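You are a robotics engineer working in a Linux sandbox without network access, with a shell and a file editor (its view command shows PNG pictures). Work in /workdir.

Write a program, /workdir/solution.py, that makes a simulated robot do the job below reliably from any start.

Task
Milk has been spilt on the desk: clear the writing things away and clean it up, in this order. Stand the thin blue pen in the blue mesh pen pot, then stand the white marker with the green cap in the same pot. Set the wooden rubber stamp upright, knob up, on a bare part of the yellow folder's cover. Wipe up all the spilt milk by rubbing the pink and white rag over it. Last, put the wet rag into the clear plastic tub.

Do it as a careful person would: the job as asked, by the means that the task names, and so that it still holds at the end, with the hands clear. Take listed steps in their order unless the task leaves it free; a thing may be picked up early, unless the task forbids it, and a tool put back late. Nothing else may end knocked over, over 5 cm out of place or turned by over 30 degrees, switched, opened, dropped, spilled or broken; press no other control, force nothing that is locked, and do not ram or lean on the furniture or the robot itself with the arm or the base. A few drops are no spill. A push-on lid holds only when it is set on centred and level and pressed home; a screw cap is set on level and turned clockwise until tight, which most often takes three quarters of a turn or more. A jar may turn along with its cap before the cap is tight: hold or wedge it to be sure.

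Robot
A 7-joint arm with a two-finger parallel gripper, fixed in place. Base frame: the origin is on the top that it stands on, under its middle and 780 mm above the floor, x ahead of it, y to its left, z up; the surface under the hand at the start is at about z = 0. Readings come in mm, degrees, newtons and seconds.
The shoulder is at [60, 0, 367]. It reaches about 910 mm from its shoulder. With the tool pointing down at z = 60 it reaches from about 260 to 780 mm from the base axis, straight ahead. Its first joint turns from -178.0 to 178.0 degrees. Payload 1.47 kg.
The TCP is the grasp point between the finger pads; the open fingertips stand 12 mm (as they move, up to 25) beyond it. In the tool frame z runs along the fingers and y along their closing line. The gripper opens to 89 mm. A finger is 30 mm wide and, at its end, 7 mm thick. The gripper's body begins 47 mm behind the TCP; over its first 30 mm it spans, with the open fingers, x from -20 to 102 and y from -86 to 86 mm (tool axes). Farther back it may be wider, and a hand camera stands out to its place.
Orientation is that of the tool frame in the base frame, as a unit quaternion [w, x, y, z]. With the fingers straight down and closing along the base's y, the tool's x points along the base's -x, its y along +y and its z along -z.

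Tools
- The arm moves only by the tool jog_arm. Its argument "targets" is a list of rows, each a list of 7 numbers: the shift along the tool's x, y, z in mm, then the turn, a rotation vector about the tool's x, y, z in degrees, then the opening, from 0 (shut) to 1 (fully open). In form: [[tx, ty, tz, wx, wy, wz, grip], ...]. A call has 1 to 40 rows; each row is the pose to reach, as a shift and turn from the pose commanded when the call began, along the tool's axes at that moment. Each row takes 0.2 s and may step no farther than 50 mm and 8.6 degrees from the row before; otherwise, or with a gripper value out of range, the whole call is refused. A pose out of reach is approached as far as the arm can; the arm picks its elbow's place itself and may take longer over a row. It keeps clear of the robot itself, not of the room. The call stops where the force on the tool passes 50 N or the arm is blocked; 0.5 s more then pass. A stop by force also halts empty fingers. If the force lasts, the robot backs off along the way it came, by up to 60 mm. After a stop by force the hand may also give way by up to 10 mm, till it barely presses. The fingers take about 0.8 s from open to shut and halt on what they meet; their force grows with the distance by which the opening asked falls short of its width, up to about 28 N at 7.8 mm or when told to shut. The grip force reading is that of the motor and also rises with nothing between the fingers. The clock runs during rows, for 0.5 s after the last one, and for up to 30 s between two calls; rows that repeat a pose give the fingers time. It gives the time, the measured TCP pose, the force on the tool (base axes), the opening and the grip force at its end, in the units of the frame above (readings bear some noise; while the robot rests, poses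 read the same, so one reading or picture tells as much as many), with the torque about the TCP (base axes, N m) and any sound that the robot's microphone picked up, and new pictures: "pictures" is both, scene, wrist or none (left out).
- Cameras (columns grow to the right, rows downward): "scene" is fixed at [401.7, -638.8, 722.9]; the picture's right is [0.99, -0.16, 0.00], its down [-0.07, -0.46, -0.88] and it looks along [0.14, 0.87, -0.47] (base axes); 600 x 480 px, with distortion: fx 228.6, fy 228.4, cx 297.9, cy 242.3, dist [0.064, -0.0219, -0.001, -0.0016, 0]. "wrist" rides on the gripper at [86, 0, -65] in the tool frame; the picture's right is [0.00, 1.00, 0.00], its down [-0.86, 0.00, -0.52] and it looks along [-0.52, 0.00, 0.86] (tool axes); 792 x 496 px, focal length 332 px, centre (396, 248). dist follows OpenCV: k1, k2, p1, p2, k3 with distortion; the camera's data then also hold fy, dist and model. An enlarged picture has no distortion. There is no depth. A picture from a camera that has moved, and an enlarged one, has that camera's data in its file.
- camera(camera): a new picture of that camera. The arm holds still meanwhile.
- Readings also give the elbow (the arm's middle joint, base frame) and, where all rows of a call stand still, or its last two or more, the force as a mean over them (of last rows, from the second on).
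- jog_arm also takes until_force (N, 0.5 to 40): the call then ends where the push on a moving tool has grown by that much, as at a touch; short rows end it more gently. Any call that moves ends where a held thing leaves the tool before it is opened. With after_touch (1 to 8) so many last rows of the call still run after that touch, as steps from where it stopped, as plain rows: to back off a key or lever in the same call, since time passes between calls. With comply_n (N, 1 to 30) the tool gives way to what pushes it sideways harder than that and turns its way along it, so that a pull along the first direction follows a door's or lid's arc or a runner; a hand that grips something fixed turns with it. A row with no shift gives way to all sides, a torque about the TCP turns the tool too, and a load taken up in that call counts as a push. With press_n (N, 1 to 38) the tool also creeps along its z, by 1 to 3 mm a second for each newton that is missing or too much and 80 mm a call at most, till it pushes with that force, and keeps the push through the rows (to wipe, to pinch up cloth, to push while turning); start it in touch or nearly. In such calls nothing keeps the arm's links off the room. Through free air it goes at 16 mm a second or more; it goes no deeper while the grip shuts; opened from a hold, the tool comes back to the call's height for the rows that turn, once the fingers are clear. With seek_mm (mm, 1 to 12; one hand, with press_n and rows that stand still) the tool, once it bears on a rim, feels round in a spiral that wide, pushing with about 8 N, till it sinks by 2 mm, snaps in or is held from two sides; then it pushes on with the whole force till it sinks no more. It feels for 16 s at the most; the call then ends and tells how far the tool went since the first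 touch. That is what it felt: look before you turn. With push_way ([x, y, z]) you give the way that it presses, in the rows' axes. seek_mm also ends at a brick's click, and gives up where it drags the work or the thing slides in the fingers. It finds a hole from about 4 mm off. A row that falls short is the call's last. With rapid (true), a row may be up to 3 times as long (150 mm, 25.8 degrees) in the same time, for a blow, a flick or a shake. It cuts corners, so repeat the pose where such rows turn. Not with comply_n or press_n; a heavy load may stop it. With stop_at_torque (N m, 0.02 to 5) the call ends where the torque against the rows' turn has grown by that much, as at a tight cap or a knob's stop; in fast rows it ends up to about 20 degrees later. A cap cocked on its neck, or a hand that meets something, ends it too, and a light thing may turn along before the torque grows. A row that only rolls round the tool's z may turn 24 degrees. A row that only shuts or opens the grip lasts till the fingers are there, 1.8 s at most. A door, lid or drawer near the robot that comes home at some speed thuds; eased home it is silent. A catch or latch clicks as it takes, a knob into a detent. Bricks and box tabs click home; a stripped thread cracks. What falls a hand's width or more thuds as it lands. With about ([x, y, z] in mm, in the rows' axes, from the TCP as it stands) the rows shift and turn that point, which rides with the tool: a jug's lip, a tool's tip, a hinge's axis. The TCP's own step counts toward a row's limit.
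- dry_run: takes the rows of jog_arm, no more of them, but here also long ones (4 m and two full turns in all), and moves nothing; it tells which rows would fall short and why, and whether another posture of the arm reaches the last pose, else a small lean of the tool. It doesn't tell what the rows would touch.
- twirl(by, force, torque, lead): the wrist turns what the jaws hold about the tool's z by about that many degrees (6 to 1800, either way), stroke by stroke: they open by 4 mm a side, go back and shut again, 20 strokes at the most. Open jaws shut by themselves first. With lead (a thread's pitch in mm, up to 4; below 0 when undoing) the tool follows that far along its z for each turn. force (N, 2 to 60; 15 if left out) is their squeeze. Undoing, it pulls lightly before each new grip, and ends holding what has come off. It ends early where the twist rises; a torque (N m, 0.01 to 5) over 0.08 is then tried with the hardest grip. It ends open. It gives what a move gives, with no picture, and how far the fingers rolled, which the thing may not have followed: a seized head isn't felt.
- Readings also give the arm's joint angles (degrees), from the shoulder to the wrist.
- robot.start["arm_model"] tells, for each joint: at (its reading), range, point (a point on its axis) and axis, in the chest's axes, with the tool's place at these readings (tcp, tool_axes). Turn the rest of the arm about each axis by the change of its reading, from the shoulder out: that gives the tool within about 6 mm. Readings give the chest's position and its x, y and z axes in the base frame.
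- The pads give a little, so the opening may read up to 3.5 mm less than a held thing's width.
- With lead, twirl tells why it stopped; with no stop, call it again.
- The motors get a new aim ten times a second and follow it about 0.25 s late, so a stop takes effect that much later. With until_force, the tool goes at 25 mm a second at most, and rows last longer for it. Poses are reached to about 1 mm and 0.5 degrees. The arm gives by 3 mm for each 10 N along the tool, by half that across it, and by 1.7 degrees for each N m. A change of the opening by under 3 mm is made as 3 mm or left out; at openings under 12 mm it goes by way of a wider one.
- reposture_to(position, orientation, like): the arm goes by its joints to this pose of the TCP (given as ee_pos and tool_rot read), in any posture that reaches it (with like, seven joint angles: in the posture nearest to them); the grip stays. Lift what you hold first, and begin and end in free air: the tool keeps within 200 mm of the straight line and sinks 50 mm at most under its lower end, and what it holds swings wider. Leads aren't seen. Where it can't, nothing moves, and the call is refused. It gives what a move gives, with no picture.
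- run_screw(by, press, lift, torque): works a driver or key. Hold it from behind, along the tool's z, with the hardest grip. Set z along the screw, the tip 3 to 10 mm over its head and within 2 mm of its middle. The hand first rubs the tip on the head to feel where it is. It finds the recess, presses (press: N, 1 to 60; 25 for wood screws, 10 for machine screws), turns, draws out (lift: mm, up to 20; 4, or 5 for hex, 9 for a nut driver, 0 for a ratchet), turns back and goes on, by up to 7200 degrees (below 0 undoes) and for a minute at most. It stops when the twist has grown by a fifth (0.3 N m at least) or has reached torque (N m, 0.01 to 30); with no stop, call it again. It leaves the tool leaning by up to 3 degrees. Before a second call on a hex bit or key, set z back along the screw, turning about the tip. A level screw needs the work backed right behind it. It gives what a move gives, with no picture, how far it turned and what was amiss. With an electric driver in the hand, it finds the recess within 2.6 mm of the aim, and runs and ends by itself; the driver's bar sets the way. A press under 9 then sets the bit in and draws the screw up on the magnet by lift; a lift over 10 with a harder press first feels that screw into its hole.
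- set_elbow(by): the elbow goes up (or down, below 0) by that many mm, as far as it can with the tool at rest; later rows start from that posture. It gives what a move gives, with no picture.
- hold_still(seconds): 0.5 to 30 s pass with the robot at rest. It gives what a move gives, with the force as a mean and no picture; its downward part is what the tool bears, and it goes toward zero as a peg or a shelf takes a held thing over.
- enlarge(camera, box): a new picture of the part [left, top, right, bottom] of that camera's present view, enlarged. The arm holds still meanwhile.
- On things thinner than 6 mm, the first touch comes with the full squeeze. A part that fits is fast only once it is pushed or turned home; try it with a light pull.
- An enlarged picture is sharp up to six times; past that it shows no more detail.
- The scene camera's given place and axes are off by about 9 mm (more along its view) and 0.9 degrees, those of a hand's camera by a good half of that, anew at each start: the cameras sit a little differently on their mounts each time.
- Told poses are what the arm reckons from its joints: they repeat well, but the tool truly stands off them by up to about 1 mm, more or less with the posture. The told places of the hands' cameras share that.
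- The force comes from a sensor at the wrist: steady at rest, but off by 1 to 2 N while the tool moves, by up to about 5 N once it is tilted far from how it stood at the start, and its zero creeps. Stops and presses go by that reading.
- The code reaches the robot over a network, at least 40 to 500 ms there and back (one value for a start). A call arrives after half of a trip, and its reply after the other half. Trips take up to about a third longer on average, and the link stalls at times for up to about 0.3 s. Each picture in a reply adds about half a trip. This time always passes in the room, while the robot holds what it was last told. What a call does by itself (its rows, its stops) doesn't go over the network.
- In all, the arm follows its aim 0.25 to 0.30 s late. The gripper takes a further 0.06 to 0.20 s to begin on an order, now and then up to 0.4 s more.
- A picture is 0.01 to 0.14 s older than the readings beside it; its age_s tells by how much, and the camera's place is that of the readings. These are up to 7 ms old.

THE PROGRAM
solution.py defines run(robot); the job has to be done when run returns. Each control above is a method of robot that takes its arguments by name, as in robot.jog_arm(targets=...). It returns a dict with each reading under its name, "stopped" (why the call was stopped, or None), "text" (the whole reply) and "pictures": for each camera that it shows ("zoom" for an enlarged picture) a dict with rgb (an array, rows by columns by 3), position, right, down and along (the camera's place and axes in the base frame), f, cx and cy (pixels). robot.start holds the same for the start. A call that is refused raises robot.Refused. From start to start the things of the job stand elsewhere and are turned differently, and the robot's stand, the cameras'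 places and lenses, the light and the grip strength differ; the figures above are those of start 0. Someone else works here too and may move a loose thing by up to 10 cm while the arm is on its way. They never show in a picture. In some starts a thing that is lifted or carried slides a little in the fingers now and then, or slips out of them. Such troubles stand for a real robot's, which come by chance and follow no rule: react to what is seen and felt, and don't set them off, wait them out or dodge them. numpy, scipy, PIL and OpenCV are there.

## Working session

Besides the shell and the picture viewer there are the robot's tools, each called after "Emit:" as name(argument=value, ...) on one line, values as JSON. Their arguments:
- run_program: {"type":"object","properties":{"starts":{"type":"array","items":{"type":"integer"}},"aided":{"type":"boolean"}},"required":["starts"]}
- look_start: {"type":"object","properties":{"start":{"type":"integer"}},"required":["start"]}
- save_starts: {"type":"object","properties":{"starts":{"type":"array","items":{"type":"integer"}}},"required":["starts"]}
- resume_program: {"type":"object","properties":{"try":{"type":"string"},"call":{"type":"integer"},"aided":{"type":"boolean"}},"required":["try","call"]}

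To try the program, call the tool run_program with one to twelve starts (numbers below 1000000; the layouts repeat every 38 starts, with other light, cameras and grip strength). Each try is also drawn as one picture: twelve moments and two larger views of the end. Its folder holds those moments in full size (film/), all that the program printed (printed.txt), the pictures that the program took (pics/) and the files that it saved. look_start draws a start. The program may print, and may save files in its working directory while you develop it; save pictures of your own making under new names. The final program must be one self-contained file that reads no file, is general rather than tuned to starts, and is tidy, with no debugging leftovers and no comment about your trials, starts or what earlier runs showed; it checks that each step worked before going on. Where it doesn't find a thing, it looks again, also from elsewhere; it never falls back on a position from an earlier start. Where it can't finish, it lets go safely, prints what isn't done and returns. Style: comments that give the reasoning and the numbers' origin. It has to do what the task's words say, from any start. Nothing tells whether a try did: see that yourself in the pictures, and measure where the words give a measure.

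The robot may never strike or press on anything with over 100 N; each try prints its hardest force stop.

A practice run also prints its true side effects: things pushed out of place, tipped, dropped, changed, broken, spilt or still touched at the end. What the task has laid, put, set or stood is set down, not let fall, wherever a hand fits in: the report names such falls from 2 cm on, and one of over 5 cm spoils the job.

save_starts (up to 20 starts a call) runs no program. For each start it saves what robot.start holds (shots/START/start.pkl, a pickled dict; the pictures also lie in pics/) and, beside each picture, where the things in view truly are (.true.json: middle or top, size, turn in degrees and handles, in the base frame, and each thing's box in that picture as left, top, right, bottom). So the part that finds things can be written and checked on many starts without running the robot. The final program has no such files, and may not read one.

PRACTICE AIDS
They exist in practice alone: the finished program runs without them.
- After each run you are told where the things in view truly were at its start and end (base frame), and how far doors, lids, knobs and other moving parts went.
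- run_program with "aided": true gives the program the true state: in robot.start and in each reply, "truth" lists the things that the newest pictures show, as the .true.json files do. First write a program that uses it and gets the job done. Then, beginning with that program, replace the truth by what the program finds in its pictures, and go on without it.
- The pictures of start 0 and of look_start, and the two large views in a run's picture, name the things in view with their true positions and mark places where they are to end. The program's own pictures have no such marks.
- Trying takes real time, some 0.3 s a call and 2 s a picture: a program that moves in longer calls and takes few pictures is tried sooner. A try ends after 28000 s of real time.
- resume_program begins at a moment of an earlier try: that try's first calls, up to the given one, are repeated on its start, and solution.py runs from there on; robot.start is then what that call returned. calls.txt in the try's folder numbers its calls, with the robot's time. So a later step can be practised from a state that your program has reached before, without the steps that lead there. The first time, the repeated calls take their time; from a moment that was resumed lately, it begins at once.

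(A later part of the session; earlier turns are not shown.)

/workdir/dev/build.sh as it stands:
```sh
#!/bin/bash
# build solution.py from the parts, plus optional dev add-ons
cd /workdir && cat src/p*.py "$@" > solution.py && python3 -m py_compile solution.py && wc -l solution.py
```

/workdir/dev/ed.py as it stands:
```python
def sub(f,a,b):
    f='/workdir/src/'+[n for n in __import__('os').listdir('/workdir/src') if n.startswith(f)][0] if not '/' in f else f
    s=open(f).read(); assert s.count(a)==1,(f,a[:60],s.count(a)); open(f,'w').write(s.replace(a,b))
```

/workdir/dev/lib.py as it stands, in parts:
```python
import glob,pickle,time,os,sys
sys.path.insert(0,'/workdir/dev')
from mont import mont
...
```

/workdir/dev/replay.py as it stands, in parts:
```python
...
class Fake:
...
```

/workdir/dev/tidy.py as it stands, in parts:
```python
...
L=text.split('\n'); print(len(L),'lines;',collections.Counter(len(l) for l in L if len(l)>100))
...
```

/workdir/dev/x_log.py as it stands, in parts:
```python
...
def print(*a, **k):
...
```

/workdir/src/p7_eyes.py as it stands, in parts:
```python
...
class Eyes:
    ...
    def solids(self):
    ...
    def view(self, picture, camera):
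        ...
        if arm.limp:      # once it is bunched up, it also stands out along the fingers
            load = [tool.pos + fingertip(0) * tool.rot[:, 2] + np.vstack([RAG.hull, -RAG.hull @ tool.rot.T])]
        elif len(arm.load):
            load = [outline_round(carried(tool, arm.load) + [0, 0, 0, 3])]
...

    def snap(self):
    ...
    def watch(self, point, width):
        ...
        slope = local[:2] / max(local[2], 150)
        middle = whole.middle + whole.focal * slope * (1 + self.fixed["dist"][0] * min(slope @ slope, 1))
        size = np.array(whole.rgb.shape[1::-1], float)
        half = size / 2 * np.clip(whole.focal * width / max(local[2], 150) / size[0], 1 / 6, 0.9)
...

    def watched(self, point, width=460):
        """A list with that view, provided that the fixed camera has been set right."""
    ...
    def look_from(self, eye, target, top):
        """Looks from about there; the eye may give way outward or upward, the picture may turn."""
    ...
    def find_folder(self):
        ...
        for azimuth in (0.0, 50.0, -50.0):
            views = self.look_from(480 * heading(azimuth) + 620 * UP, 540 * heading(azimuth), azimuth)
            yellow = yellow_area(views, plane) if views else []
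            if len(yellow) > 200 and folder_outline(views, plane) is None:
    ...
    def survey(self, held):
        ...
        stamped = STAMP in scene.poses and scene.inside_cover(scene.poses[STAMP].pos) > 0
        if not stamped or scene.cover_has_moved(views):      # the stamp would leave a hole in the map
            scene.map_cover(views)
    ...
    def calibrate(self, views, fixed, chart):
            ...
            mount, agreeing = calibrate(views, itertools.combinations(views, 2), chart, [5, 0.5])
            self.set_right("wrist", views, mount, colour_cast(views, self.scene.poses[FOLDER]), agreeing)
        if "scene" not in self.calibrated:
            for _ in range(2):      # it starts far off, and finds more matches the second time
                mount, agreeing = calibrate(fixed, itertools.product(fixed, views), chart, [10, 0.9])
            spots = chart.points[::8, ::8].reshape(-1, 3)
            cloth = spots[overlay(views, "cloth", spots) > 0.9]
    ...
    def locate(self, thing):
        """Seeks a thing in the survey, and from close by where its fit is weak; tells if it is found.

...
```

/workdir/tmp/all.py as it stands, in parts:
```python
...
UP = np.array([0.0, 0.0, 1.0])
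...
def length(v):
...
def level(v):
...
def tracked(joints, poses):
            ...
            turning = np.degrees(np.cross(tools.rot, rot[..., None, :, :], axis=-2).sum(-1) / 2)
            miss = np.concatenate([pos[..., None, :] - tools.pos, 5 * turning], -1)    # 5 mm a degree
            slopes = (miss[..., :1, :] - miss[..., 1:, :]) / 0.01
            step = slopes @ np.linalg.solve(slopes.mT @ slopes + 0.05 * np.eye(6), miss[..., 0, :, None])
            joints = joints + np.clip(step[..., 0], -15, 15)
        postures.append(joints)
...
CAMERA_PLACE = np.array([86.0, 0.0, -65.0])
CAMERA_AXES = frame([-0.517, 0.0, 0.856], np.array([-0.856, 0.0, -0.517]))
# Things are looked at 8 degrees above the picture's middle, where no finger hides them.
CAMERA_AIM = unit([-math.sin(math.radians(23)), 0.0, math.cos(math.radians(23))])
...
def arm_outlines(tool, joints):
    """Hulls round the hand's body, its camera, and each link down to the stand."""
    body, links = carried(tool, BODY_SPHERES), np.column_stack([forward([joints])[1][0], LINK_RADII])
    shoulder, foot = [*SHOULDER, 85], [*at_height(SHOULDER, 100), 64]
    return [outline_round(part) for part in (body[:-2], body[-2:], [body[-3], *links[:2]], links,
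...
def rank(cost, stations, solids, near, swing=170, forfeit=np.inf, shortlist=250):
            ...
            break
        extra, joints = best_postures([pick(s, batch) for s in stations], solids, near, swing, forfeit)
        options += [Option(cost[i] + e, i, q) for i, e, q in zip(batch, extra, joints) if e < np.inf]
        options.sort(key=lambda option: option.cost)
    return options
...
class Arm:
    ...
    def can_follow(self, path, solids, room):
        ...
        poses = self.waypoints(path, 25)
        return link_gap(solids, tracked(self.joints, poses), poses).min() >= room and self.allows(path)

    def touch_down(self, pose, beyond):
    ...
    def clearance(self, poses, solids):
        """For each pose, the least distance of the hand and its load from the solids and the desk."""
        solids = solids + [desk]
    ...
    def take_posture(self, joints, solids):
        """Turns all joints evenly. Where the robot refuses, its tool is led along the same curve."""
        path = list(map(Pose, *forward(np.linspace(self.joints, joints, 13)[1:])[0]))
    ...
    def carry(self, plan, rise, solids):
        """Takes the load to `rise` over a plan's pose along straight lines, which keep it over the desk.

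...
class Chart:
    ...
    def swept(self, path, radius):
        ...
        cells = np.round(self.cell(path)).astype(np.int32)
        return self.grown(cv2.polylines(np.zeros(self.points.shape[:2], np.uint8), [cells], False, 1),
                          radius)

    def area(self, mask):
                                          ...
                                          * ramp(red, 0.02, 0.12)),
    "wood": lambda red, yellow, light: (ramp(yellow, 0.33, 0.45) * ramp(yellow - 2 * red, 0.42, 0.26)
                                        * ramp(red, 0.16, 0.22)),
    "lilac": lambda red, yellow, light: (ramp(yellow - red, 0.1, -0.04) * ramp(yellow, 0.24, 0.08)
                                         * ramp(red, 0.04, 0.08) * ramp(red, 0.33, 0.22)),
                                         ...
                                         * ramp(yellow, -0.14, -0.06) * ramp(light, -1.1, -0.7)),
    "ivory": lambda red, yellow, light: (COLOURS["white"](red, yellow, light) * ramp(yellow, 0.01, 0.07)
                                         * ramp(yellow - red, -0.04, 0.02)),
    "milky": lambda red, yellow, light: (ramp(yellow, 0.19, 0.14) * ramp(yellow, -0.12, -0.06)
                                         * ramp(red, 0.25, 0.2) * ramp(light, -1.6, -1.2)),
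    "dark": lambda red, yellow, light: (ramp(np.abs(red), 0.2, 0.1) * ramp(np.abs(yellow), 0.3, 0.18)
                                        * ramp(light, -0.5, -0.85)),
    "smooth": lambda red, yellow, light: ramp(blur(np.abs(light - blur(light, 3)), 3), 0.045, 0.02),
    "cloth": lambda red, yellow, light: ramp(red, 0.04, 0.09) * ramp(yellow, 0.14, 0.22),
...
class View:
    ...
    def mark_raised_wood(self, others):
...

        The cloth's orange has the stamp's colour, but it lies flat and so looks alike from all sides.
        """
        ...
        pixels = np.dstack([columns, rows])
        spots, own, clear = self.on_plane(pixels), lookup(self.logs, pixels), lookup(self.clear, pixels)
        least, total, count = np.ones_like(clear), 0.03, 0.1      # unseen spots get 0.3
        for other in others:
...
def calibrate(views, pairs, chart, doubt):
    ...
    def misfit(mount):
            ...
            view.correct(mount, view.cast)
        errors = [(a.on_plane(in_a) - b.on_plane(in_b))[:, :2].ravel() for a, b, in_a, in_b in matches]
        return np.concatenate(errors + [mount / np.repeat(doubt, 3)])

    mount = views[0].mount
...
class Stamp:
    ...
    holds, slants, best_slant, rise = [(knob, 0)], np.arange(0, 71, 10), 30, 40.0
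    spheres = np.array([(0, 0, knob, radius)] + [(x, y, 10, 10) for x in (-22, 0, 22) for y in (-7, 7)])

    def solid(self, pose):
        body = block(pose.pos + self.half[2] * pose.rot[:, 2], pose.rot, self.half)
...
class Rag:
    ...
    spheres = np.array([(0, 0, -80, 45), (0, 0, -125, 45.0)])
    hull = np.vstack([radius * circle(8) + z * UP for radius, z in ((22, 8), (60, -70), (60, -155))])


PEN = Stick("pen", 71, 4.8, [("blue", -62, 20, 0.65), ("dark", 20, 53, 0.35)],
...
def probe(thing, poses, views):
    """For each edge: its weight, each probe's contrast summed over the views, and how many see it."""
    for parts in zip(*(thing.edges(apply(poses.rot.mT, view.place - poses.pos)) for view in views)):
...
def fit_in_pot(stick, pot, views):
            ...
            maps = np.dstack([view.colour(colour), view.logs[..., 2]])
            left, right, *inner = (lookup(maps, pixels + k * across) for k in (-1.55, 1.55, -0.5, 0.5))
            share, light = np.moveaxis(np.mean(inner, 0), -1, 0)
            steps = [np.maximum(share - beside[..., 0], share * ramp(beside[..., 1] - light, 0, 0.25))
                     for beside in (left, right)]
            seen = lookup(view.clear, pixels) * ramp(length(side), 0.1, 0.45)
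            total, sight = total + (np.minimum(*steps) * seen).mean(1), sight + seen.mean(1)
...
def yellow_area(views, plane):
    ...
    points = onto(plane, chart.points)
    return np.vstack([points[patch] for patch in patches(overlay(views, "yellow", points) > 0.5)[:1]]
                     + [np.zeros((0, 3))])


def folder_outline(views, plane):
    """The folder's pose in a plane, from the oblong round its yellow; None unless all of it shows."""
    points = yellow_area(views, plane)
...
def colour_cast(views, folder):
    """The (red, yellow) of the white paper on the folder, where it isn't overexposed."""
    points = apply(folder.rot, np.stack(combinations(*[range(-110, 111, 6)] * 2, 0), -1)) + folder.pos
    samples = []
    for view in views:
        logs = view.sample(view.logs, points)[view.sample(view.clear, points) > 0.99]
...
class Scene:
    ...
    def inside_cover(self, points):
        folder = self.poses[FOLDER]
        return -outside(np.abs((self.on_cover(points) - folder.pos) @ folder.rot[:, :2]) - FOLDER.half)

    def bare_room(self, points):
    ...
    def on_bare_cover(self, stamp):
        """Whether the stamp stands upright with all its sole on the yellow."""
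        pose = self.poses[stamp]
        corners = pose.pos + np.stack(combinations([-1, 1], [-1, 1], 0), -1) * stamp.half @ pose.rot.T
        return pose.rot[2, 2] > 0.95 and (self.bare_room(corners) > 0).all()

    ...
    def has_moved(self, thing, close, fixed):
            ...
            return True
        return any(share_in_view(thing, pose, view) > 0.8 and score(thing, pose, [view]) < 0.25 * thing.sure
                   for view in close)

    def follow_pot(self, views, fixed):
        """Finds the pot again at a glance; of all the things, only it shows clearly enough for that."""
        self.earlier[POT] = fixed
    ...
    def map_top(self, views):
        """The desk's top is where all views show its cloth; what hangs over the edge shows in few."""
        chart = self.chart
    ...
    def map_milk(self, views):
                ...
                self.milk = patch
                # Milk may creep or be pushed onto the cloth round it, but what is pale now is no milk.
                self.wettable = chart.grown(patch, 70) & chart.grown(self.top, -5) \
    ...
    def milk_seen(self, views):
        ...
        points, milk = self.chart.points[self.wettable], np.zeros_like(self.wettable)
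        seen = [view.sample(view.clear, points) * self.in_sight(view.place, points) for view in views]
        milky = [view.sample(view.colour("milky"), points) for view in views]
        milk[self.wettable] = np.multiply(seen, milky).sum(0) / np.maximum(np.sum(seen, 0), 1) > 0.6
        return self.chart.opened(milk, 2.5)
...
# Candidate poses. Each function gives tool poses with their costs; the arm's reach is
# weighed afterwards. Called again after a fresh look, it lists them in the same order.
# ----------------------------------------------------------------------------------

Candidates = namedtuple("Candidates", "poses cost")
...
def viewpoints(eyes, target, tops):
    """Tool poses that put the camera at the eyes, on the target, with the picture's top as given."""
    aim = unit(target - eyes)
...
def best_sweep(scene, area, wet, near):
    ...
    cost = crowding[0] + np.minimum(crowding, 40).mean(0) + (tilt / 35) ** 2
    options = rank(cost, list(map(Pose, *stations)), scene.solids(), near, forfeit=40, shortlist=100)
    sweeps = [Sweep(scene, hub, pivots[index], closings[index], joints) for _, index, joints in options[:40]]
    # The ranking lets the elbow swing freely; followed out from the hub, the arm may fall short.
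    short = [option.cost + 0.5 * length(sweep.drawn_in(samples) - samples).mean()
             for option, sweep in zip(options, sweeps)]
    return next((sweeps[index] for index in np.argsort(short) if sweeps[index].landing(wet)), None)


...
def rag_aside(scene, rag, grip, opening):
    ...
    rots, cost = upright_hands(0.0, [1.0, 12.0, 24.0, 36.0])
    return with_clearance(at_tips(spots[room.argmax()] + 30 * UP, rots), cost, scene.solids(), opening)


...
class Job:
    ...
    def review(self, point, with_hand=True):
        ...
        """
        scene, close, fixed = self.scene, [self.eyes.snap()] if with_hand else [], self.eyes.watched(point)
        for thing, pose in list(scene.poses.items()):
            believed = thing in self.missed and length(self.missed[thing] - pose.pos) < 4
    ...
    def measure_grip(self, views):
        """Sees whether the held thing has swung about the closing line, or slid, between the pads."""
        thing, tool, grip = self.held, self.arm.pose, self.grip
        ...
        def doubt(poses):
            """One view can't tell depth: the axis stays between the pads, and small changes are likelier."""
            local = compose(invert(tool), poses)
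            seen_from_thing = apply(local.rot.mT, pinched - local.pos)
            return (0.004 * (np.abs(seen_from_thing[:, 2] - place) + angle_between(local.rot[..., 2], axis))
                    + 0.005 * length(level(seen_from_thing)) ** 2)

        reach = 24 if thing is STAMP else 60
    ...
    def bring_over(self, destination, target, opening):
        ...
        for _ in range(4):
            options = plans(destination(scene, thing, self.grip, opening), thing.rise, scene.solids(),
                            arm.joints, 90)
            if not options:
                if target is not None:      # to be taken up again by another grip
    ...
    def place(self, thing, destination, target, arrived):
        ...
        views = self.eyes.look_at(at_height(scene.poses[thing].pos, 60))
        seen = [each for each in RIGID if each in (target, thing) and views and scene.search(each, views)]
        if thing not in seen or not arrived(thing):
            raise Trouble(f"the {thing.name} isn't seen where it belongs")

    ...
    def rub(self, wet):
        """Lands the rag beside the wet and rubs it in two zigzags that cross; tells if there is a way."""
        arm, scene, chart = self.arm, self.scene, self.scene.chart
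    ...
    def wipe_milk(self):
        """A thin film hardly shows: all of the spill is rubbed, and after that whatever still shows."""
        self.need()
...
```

```bash
cd /workdir; mkdir -p bak/src07; cp src/*.py bak/src07/; python - <<'E'
import sys; sys.path.insert(0,'/workdir/dev')
from ed import sub
S=[
('p1','''CAMERA_AXES = frame([-0.517, 0.0, 0.856], np.array([-0.856, 0.0, -0.517]))
''',''),
('p1','''            miss = np.concatenate([pos[..., None, :] - tools.pos, 5 * turning], -1)    # 5 mm a degree
''','''            # A degree counts as 5 mm.
            miss = np.concatenate([pos[..., None, :] - tools.pos, 5 * turning], -1)
'''),
('p1','''            step = slopes @ np.linalg.solve(slopes.mT @ slopes + 0.05 * np.eye(6), miss[..., 0, :, None])
''','''            damped = slopes.mT @ slopes + 0.05 * np.eye(6)
            step = slopes @ np.linalg.solve(damped, miss[..., 0, :, None])
'''),
('p1','''    body, links = carried(tool, BODY_SPHERES), np.column_stack([forward([joints])[1][0], LINK_RADII])
''','''    body = carried(tool, BODY_SPHERES)
    links = np.column_stack([forward([joints])[1][0], LINK_RADII])
'''),
('p1','''        extra, joints = best_postures([pick(s, batch) for s in stations], solids, near, swing, forfeit)
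        options += [Option(cost[i] + e, i, q) for i, e, q in zip(batch, extra, joints) if e < np.inf]
''','''        extras, postures = best_postures([pick(poses, batch) for poses in stations],
                                         solids, near, swing, forfeit)
        options += [Option(cost[index] + extra, index, joints)
                    for index, extra, joints in zip(batch, extras, postures) if extra < np.inf]
'''),
('p2','''        return link_gap(solids, tracked(self.joints, poses), poses).min() >= room and self.allows(path)
''','''        clearance = link_gap(solids, tracked(self.joints, poses), poses)
        return clearance.min() >= room and self.allows(path)
'''),
('p2','For each pose, the least distance of the hand and its load from the solids and the desk.','For each pose, the least distance of the hand and its load from solids and desk.'),
('p2','Turns all joints evenly. Where the robot refuses, its tool is led along the same curve.','Turns all joints evenly. If the robot refuses, its tool is led along the same curve.'),
('p2',"Takes the load to `rise` over a plan's pose along straight lines, which keep it over the desk.","Takes the load to `rise` over a plan's pose on straight lines, which stay over the desk."),
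('p3','''        return self.grown(cv2.polylines(np.zeros(self.points.shape[:2], np.uint8), [cells], False, 1),
                          radius)
''','''        line = cv2.polylines(np.zeros(self.points.shape[:2], np.uint8), [cells], False, 1)
        return self.grown(line, radius)
'''),
('p3','''    "wood": lambda red, yellow, light: (ramp(yellow, 0.33, 0.45) * ramp(yellow - 2 * red, 0.42, 0.26)
                                        * ramp(red, 0.16, 0.22)),
''','''    "wood": lambda red, yellow, light: (ramp(yellow, 0.33, 0.45) * ramp(red, 0.16, 0.22)
                                        * ramp(yellow - 2 * red, 0.42, 0.26)),
'''),
('p3','''    "ivory": lambda red, yellow, light: (COLOURS["white"](red, yellow, light) * ramp(yellow, 0.01, 0.07)
                                         * ramp(yellow - red, -0.04, 0.02)),
''','''    "ivory": lambda red, yellow, light: (ramp(yellow, 0.01, 0.07) * ramp(yellow - red, -0.04, 0.02)
                                         * COLOURS["white"](red, yellow, light)),
'''),
('p3','''    "dark": lambda red, yellow, light: (ramp(np.abs(red), 0.2, 0.1) * ramp(np.abs(yellow), 0.3, 0.18)
                                        * ramp(light, -0.5, -0.85)),
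''','''    "dark": lambda red, yellow, light: (ramp(np.abs(red), 0.2, 0.1) * ramp(light, -0.5, -0.85)
                                        * ramp(np.abs(yellow), 0.3, 0.18)),
'''),
('p3',"The cloth's orange has the stamp's colour, but it lies flat and so looks alike from all sides.","The cloth's orange has the stamp's colour, but it lies flat and looks alike from all sides."),
('p3','''        spots, own, clear = self.on_plane(pixels), lookup(self.logs, pixels), lookup(self.clear, pixels)
''','''        spots = self.on_plane(pixels)
        own, clear = lookup(self.logs, pixels), lookup(self.clear, pixels)
'''),
('p3','''        errors = [(a.on_plane(in_a) - b.on_plane(in_b))[:, :2].ravel() for a, b, in_a, in_b in matches]
''','''        errors = [(a.on_plane(in_a) - b.on_plane(in_b))[:, :2].ravel()
                  for a, b, in_a, in_b in matches]
'''),
('p4','''    spheres = np.array([(0, 0, knob, radius)] + [(x, y, 10, 10) for x in (-22, 0, 22) for y in (-7, 7)])
''','''    spheres = np.array([(0, 0, knob, radius)]
                       + [(x, y, 10, 10) for x in (-22, 0, 22) for y in (-7, 7)])
'''),
('p4','''    hull = np.vstack([radius * circle(8) + z * UP for radius, z in ((22, 8), (60, -70), (60, -155))])
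''','''    hull = np.vstack([radius * circle(8) + z * UP
                      for radius, z in ((22, 8), (60, -70), (60, -155))])
'''),
('p4',"For each edge: its weight, each probe's contrast summed over the views, and how many see it.","For each edge: its weight, each probe's contrast summed over views, and how many see it."),
('p4','''            left, right, *inner = (lookup(maps, pixels + k * across) for k in (-1.55, 1.55, -0.5, 0.5))
''','''            left, right, *inner = (lookup(maps, pixels + radii * across)
                                   for radii in (-1.55, 1.55, -0.5, 0.5))
'''),
('p4','''            steps = [np.maximum(share - beside[..., 0], share * ramp(beside[..., 1] - light, 0, 0.25))
''','''            steps = [np.maximum(share - beside[..., 0],
                                share * ramp(beside[..., 1] - light, 0, 0.25))
'''),
('p5','''    return np.vstack([points[patch] for patch in patches(overlay(views, "yellow", points) > 0.5)[:1]]
                     + [np.zeros((0, 3))])
''','''    yellows = patches(overlay(views, "yellow", points) > 0.5)
    return points[yellows[0]] if yellows else np.zeros((0, 3))
'''),
('p5',"The folder's pose in a plane, from the oblong round its yellow; None unless all of it shows.","The folder's pose in a plane, from the oblong round its yellow; None unless it all shows."),
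('p5','''    points = apply(folder.rot, np.stack(combinations(*[range(-110, 111, 6)] * 2, 0), -1)) + folder.pos
    samples = []
''','''    grid = np.stack(combinations(*[range(-110, 111, 6)] * 2, 0), -1)
    points, samples = folder.pos + grid @ folder.rot.T, []
'''),
('p5','''        return -outside(np.abs((self.on_cover(points) - folder.pos) @ folder.rot[:, :2]) - FOLDER.half)
''','''        local = (self.on_cover(points) - folder.pos) @ folder.rot[:, :2]
        return -outside(np.abs(local) - FOLDER.half)
'''),
('p5','''        pose = self.poses[stamp]
        corners = pose.pos + np.stack(combinations([-1, 1], [-1, 1], 0), -1) * stamp.half @ pose.rot.T
''','''        pose, signs = self.poses[stamp], np.stack(combinations([-1, 1], [-1, 1], 0), -1)
        corners = pose.pos + signs * stamp.half @ pose.rot.T
'''),
('p5','''        return any(share_in_view(thing, pose, view) > 0.8 and score(thing, pose, [view]) < 0.25 * thing.sure
                   for view in close)
''','''        return any(score(thing, pose, [view]) < 0.25 * thing.sure
                   for view in close if share_in_view(thing, pose, view) > 0.8)
'''),
('p5',"Finds the pot again at a glance; of all the things, only it shows clearly enough for that.","Finds the pot again at a glance; no other thing shows clearly enough for that."),
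('p5',"The desk's top is where all views show its cloth; what hangs over the edge shows in few.","The desk's top is where all views show its cloth; the overhang shows in only a few."),
('p5',"# Milk may creep or be pushed onto the cloth round it, but what is pale now is no milk.","# Milk may be pushed onto the cloth round it; what is pale there now is no milk."),
('p5','''        seen = [view.sample(view.clear, points) * self.in_sight(view.place, points) for view in views]
''','''        seen = [view.sample(view.clear, points) * self.in_sight(view.place, points)
                for view in views]
'''),
('p6',"Tool poses that put the camera at the eyes, on the target, with the picture's top as given.","Tool poses with the camera at the eyes, on the target, and the picture's top as given."),
('p6','''    options = rank(cost, list(map(Pose, *stations)), scene.solids(), near, forfeit=40, shortlist=100)
    sweeps = [Sweep(scene, hub, pivots[index], closings[index], joints) for _, index, joints in options[:40]]
''','''    options = rank(cost, list(map(Pose, *stations)), scene.solids(), near,
                   forfeit=40, shortlist=100)[:40]
    sweeps = [Sweep(scene, hub, pivots[i], closings[i], joints) for _, i, joints in options]
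'''),
('p6','''    return next((sweeps[index] for index in np.argsort(short) if sweeps[index].landing(wet)), None)
''','''    return next((sweeps[i] for i in np.argsort(short) if sweeps[i].landing(wet)), None)
'''),
('p6','''    return with_clearance(at_tips(spots[room.argmax()] + 30 * UP, rots), cost, scene.solids(), opening)
''','''    poses = at_tips(spots[room.argmax()] + 30 * UP, rots)
    return with_clearance(poses, cost, scene.solids(), opening)
'''),
('p6','''# weighed afterwards. Called again after a fresh look, it lists them in the same order.
''','''# weighed afterwards. Called again after a fresh look, it lists them in the same order.
# All places to put something down are asked for alike: (scene, thing, grip, opening).
'''),
('p7','''            load = [tool.pos + fingertip(0) * tool.rot[:, 2] + np.vstack([RAG.hull, -RAG.hull @ tool.rot.T])]
''','''            tips = tool.pos + fingertip(0) * tool.rot[:, 2]
            load = [tips + np.vstack([RAG.hull, -RAG.hull @ tool.rot.T])]
'''),
('p7','''        middle = whole.middle + whole.focal * slope * (1 + self.fixed["dist"][0] * min(slope @ slope, 1))
''','''        distortion = 1 + self.fixed["dist"][0] * min(slope @ slope, 1)
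        middle = whole.middle + whole.focal * slope * distortion
'''),
('p7','''            views = self.look_from(480 * heading(azimuth) + 620 * UP, 540 * heading(azimuth), azimuth)
''','''            out = heading(azimuth)
            views = self.look_from(480 * out + 620 * UP, 540 * out, azimuth)
'''),
('p7','''      # the stamp would leave a hole in the map''','''      # the stamp would hide part of it'''),
('p7','''            self.set_right("wrist", views, mount, colour_cast(views, self.scene.poses[FOLDER]), agreeing)
''','''            cast = colour_cast(views, self.scene.poses[FOLDER])
            self.set_right("wrist", views, mount, cast, agreeing)
'''),
('p7','''            for _ in range(2):      # it starts far off, and finds more matches the second time
                mount, agreeing = calibrate(fixed, itertools.product(fixed, views), chart, [10, 0.9])
''','''            pairs = list(itertools.product(fixed, views))
            for _ in range(2):      # it starts far off, and finds more matches the second time
                mount, agreeing = calibrate(fixed, pairs, chart, [10, 0.9])
'''),
('p7',"Seeks a thing in the survey, and from close by where its fit is weak; tells if it is found.","Seeks a thing in the survey, and from close by if its fit is weak; tells if it is found."),
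('p8','''        scene, close, fixed = self.scene, [self.eyes.snap()] if with_hand else [], self.eyes.watched(point)
''','''        scene, close = self.scene, [self.eyes.snap()] if with_hand else []
        fixed = self.eyes.watched(point)
'''),
('p8',"Sees whether the held thing has swung about the closing line, or slid, between the pads.","Sees whether the held thing has swung about the closing line, or slid in the pads."),
('p8',"One view can't tell depth: the axis stays between the pads, and small changes are likelier.","One view lacks depth: the axis stays between the pads, small changes are likelier."),
('p8','''            return (0.004 * (np.abs(seen_from_thing[:, 2] - place) + angle_between(local.rot[..., 2], axis))
                    + 0.005 * length(level(seen_from_thing)) ** 2)
''','''            change = np.abs(seen_from_thing[:, 2] - place) + angle_between(local.rot[..., 2], axis)
            return 0.004 * change + 0.005 * length(level(seen_from_thing)) ** 2
'''),
('p8','''            options = plans(destination(scene, thing, self.grip, opening), thing.rise, scene.solids(),
                            arm.joints, 90)
''','''            options = plans(destination(scene, thing, self.grip, opening), thing.rise,
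                            scene.solids(), arm.joints, 90)
'''),
('p8','''        seen = [each for each in RIGID if each in (target, thing) and views and scene.search(each, views)]
''','''        seen = [each for each in RIGID
                if each in (target, thing) and views and scene.search(each, views)]
'''),
('p8',"Lands the rag beside the wet and rubs it in two zigzags that cross; tells if there is a way.","Lands the rag beside the wet and rubs two zigzags that cross; tells if it found a way."),
('p8',"A thin film hardly shows: all of the spill is rubbed, and after that whatever still shows.","A thin film hardly shows: all of the spill is rubbed, and then whatever still shows."),
]
for a in S: sub(*a)
E
sed -i '0,/^import/s//CAMERA_AXES_NOTE=None\nimport/' /dev/null; grep -n CAMERA_AXES dev/lib.py; dev/build.sh; python dev/tidy.py;  awk 'length>100{print substr(FILENAME,5,2)":"FNR":"$0}' src/*.py
```

```text
15:        R=np.stack([p[k] for k in ('right','down','along')],-1)@CAMERA_AXES.T; V.append(View(p,finger_outlines(Pose(p['position']-R@CAMERA_PLACE,R),88.8)))
2330 solution.py
unused arg into_tub rag
unused arg into_tub grip
unused arg rag_aside rag
unused arg rag_aside grip
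2331 lines; Counter()
2284         """Tries a step until it has been seen to work; tells whether it did.sed: couldn't edit /dev/null: not a regular file
```

```bash
cd /workdir; sed -i 's/@CAMERA_AXES\.T/@frame([-0.517,0.0,0.856],np.array([-0.856,0.0,-0.517])).T/' dev/lib.py
cat > dev/r_same.py <<'E'
import sys; sys.path.insert(0,'dev')
import replay, numpy as np
G=replay.load(); fake=replay.Fake(sys.argv[1]); worst=[0]
class Spy:
    start=fake.start; Refused=fake.Refused
    def __getattr__(s,name):
        def call(**kw):
            r=getattr(fake,name)(**kw); old=fake.L[fake.i][1]
            for k in ('targets','position'):
                if k in kw and np.shape(kw[k])==np.shape(old[k]): worst[0]=max(worst[0],np.abs(np.array(kw[k])-old[k]).max())
            return r
        return call
try: G['run'](Spy())
except replay.End as e: print(e)
print(sys.argv[1],fake.i,'of',len(fake.L)-1,'largest difference',worst[0])
E
(python dev/r_same.py 022_start243 & python dev/r_same.py 022_start253; wait)
```

```text
Trying again: the arm was stopped: stopped in row 4: the held thing left the tool; the commanded pose is now the measured one
The job is done.
022_start243 279 of 279 largest difference 0
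Trying again: the tub is no longer where it was
Trying again: the arm was stopped: stopped in row 4: the held thing left the tool; the commanded pose is now the measured one
The job is done.
022_start253 325 of 325 largest difference 0
```

```bash
cd /workdir; cp solution.py bak/solution_v1.py; md5sum solution.py; grep -c "_Spy\|pickle" solution.py
```

```text
3c33771279492620c4e8719c0ce94929  solution.py
0
```

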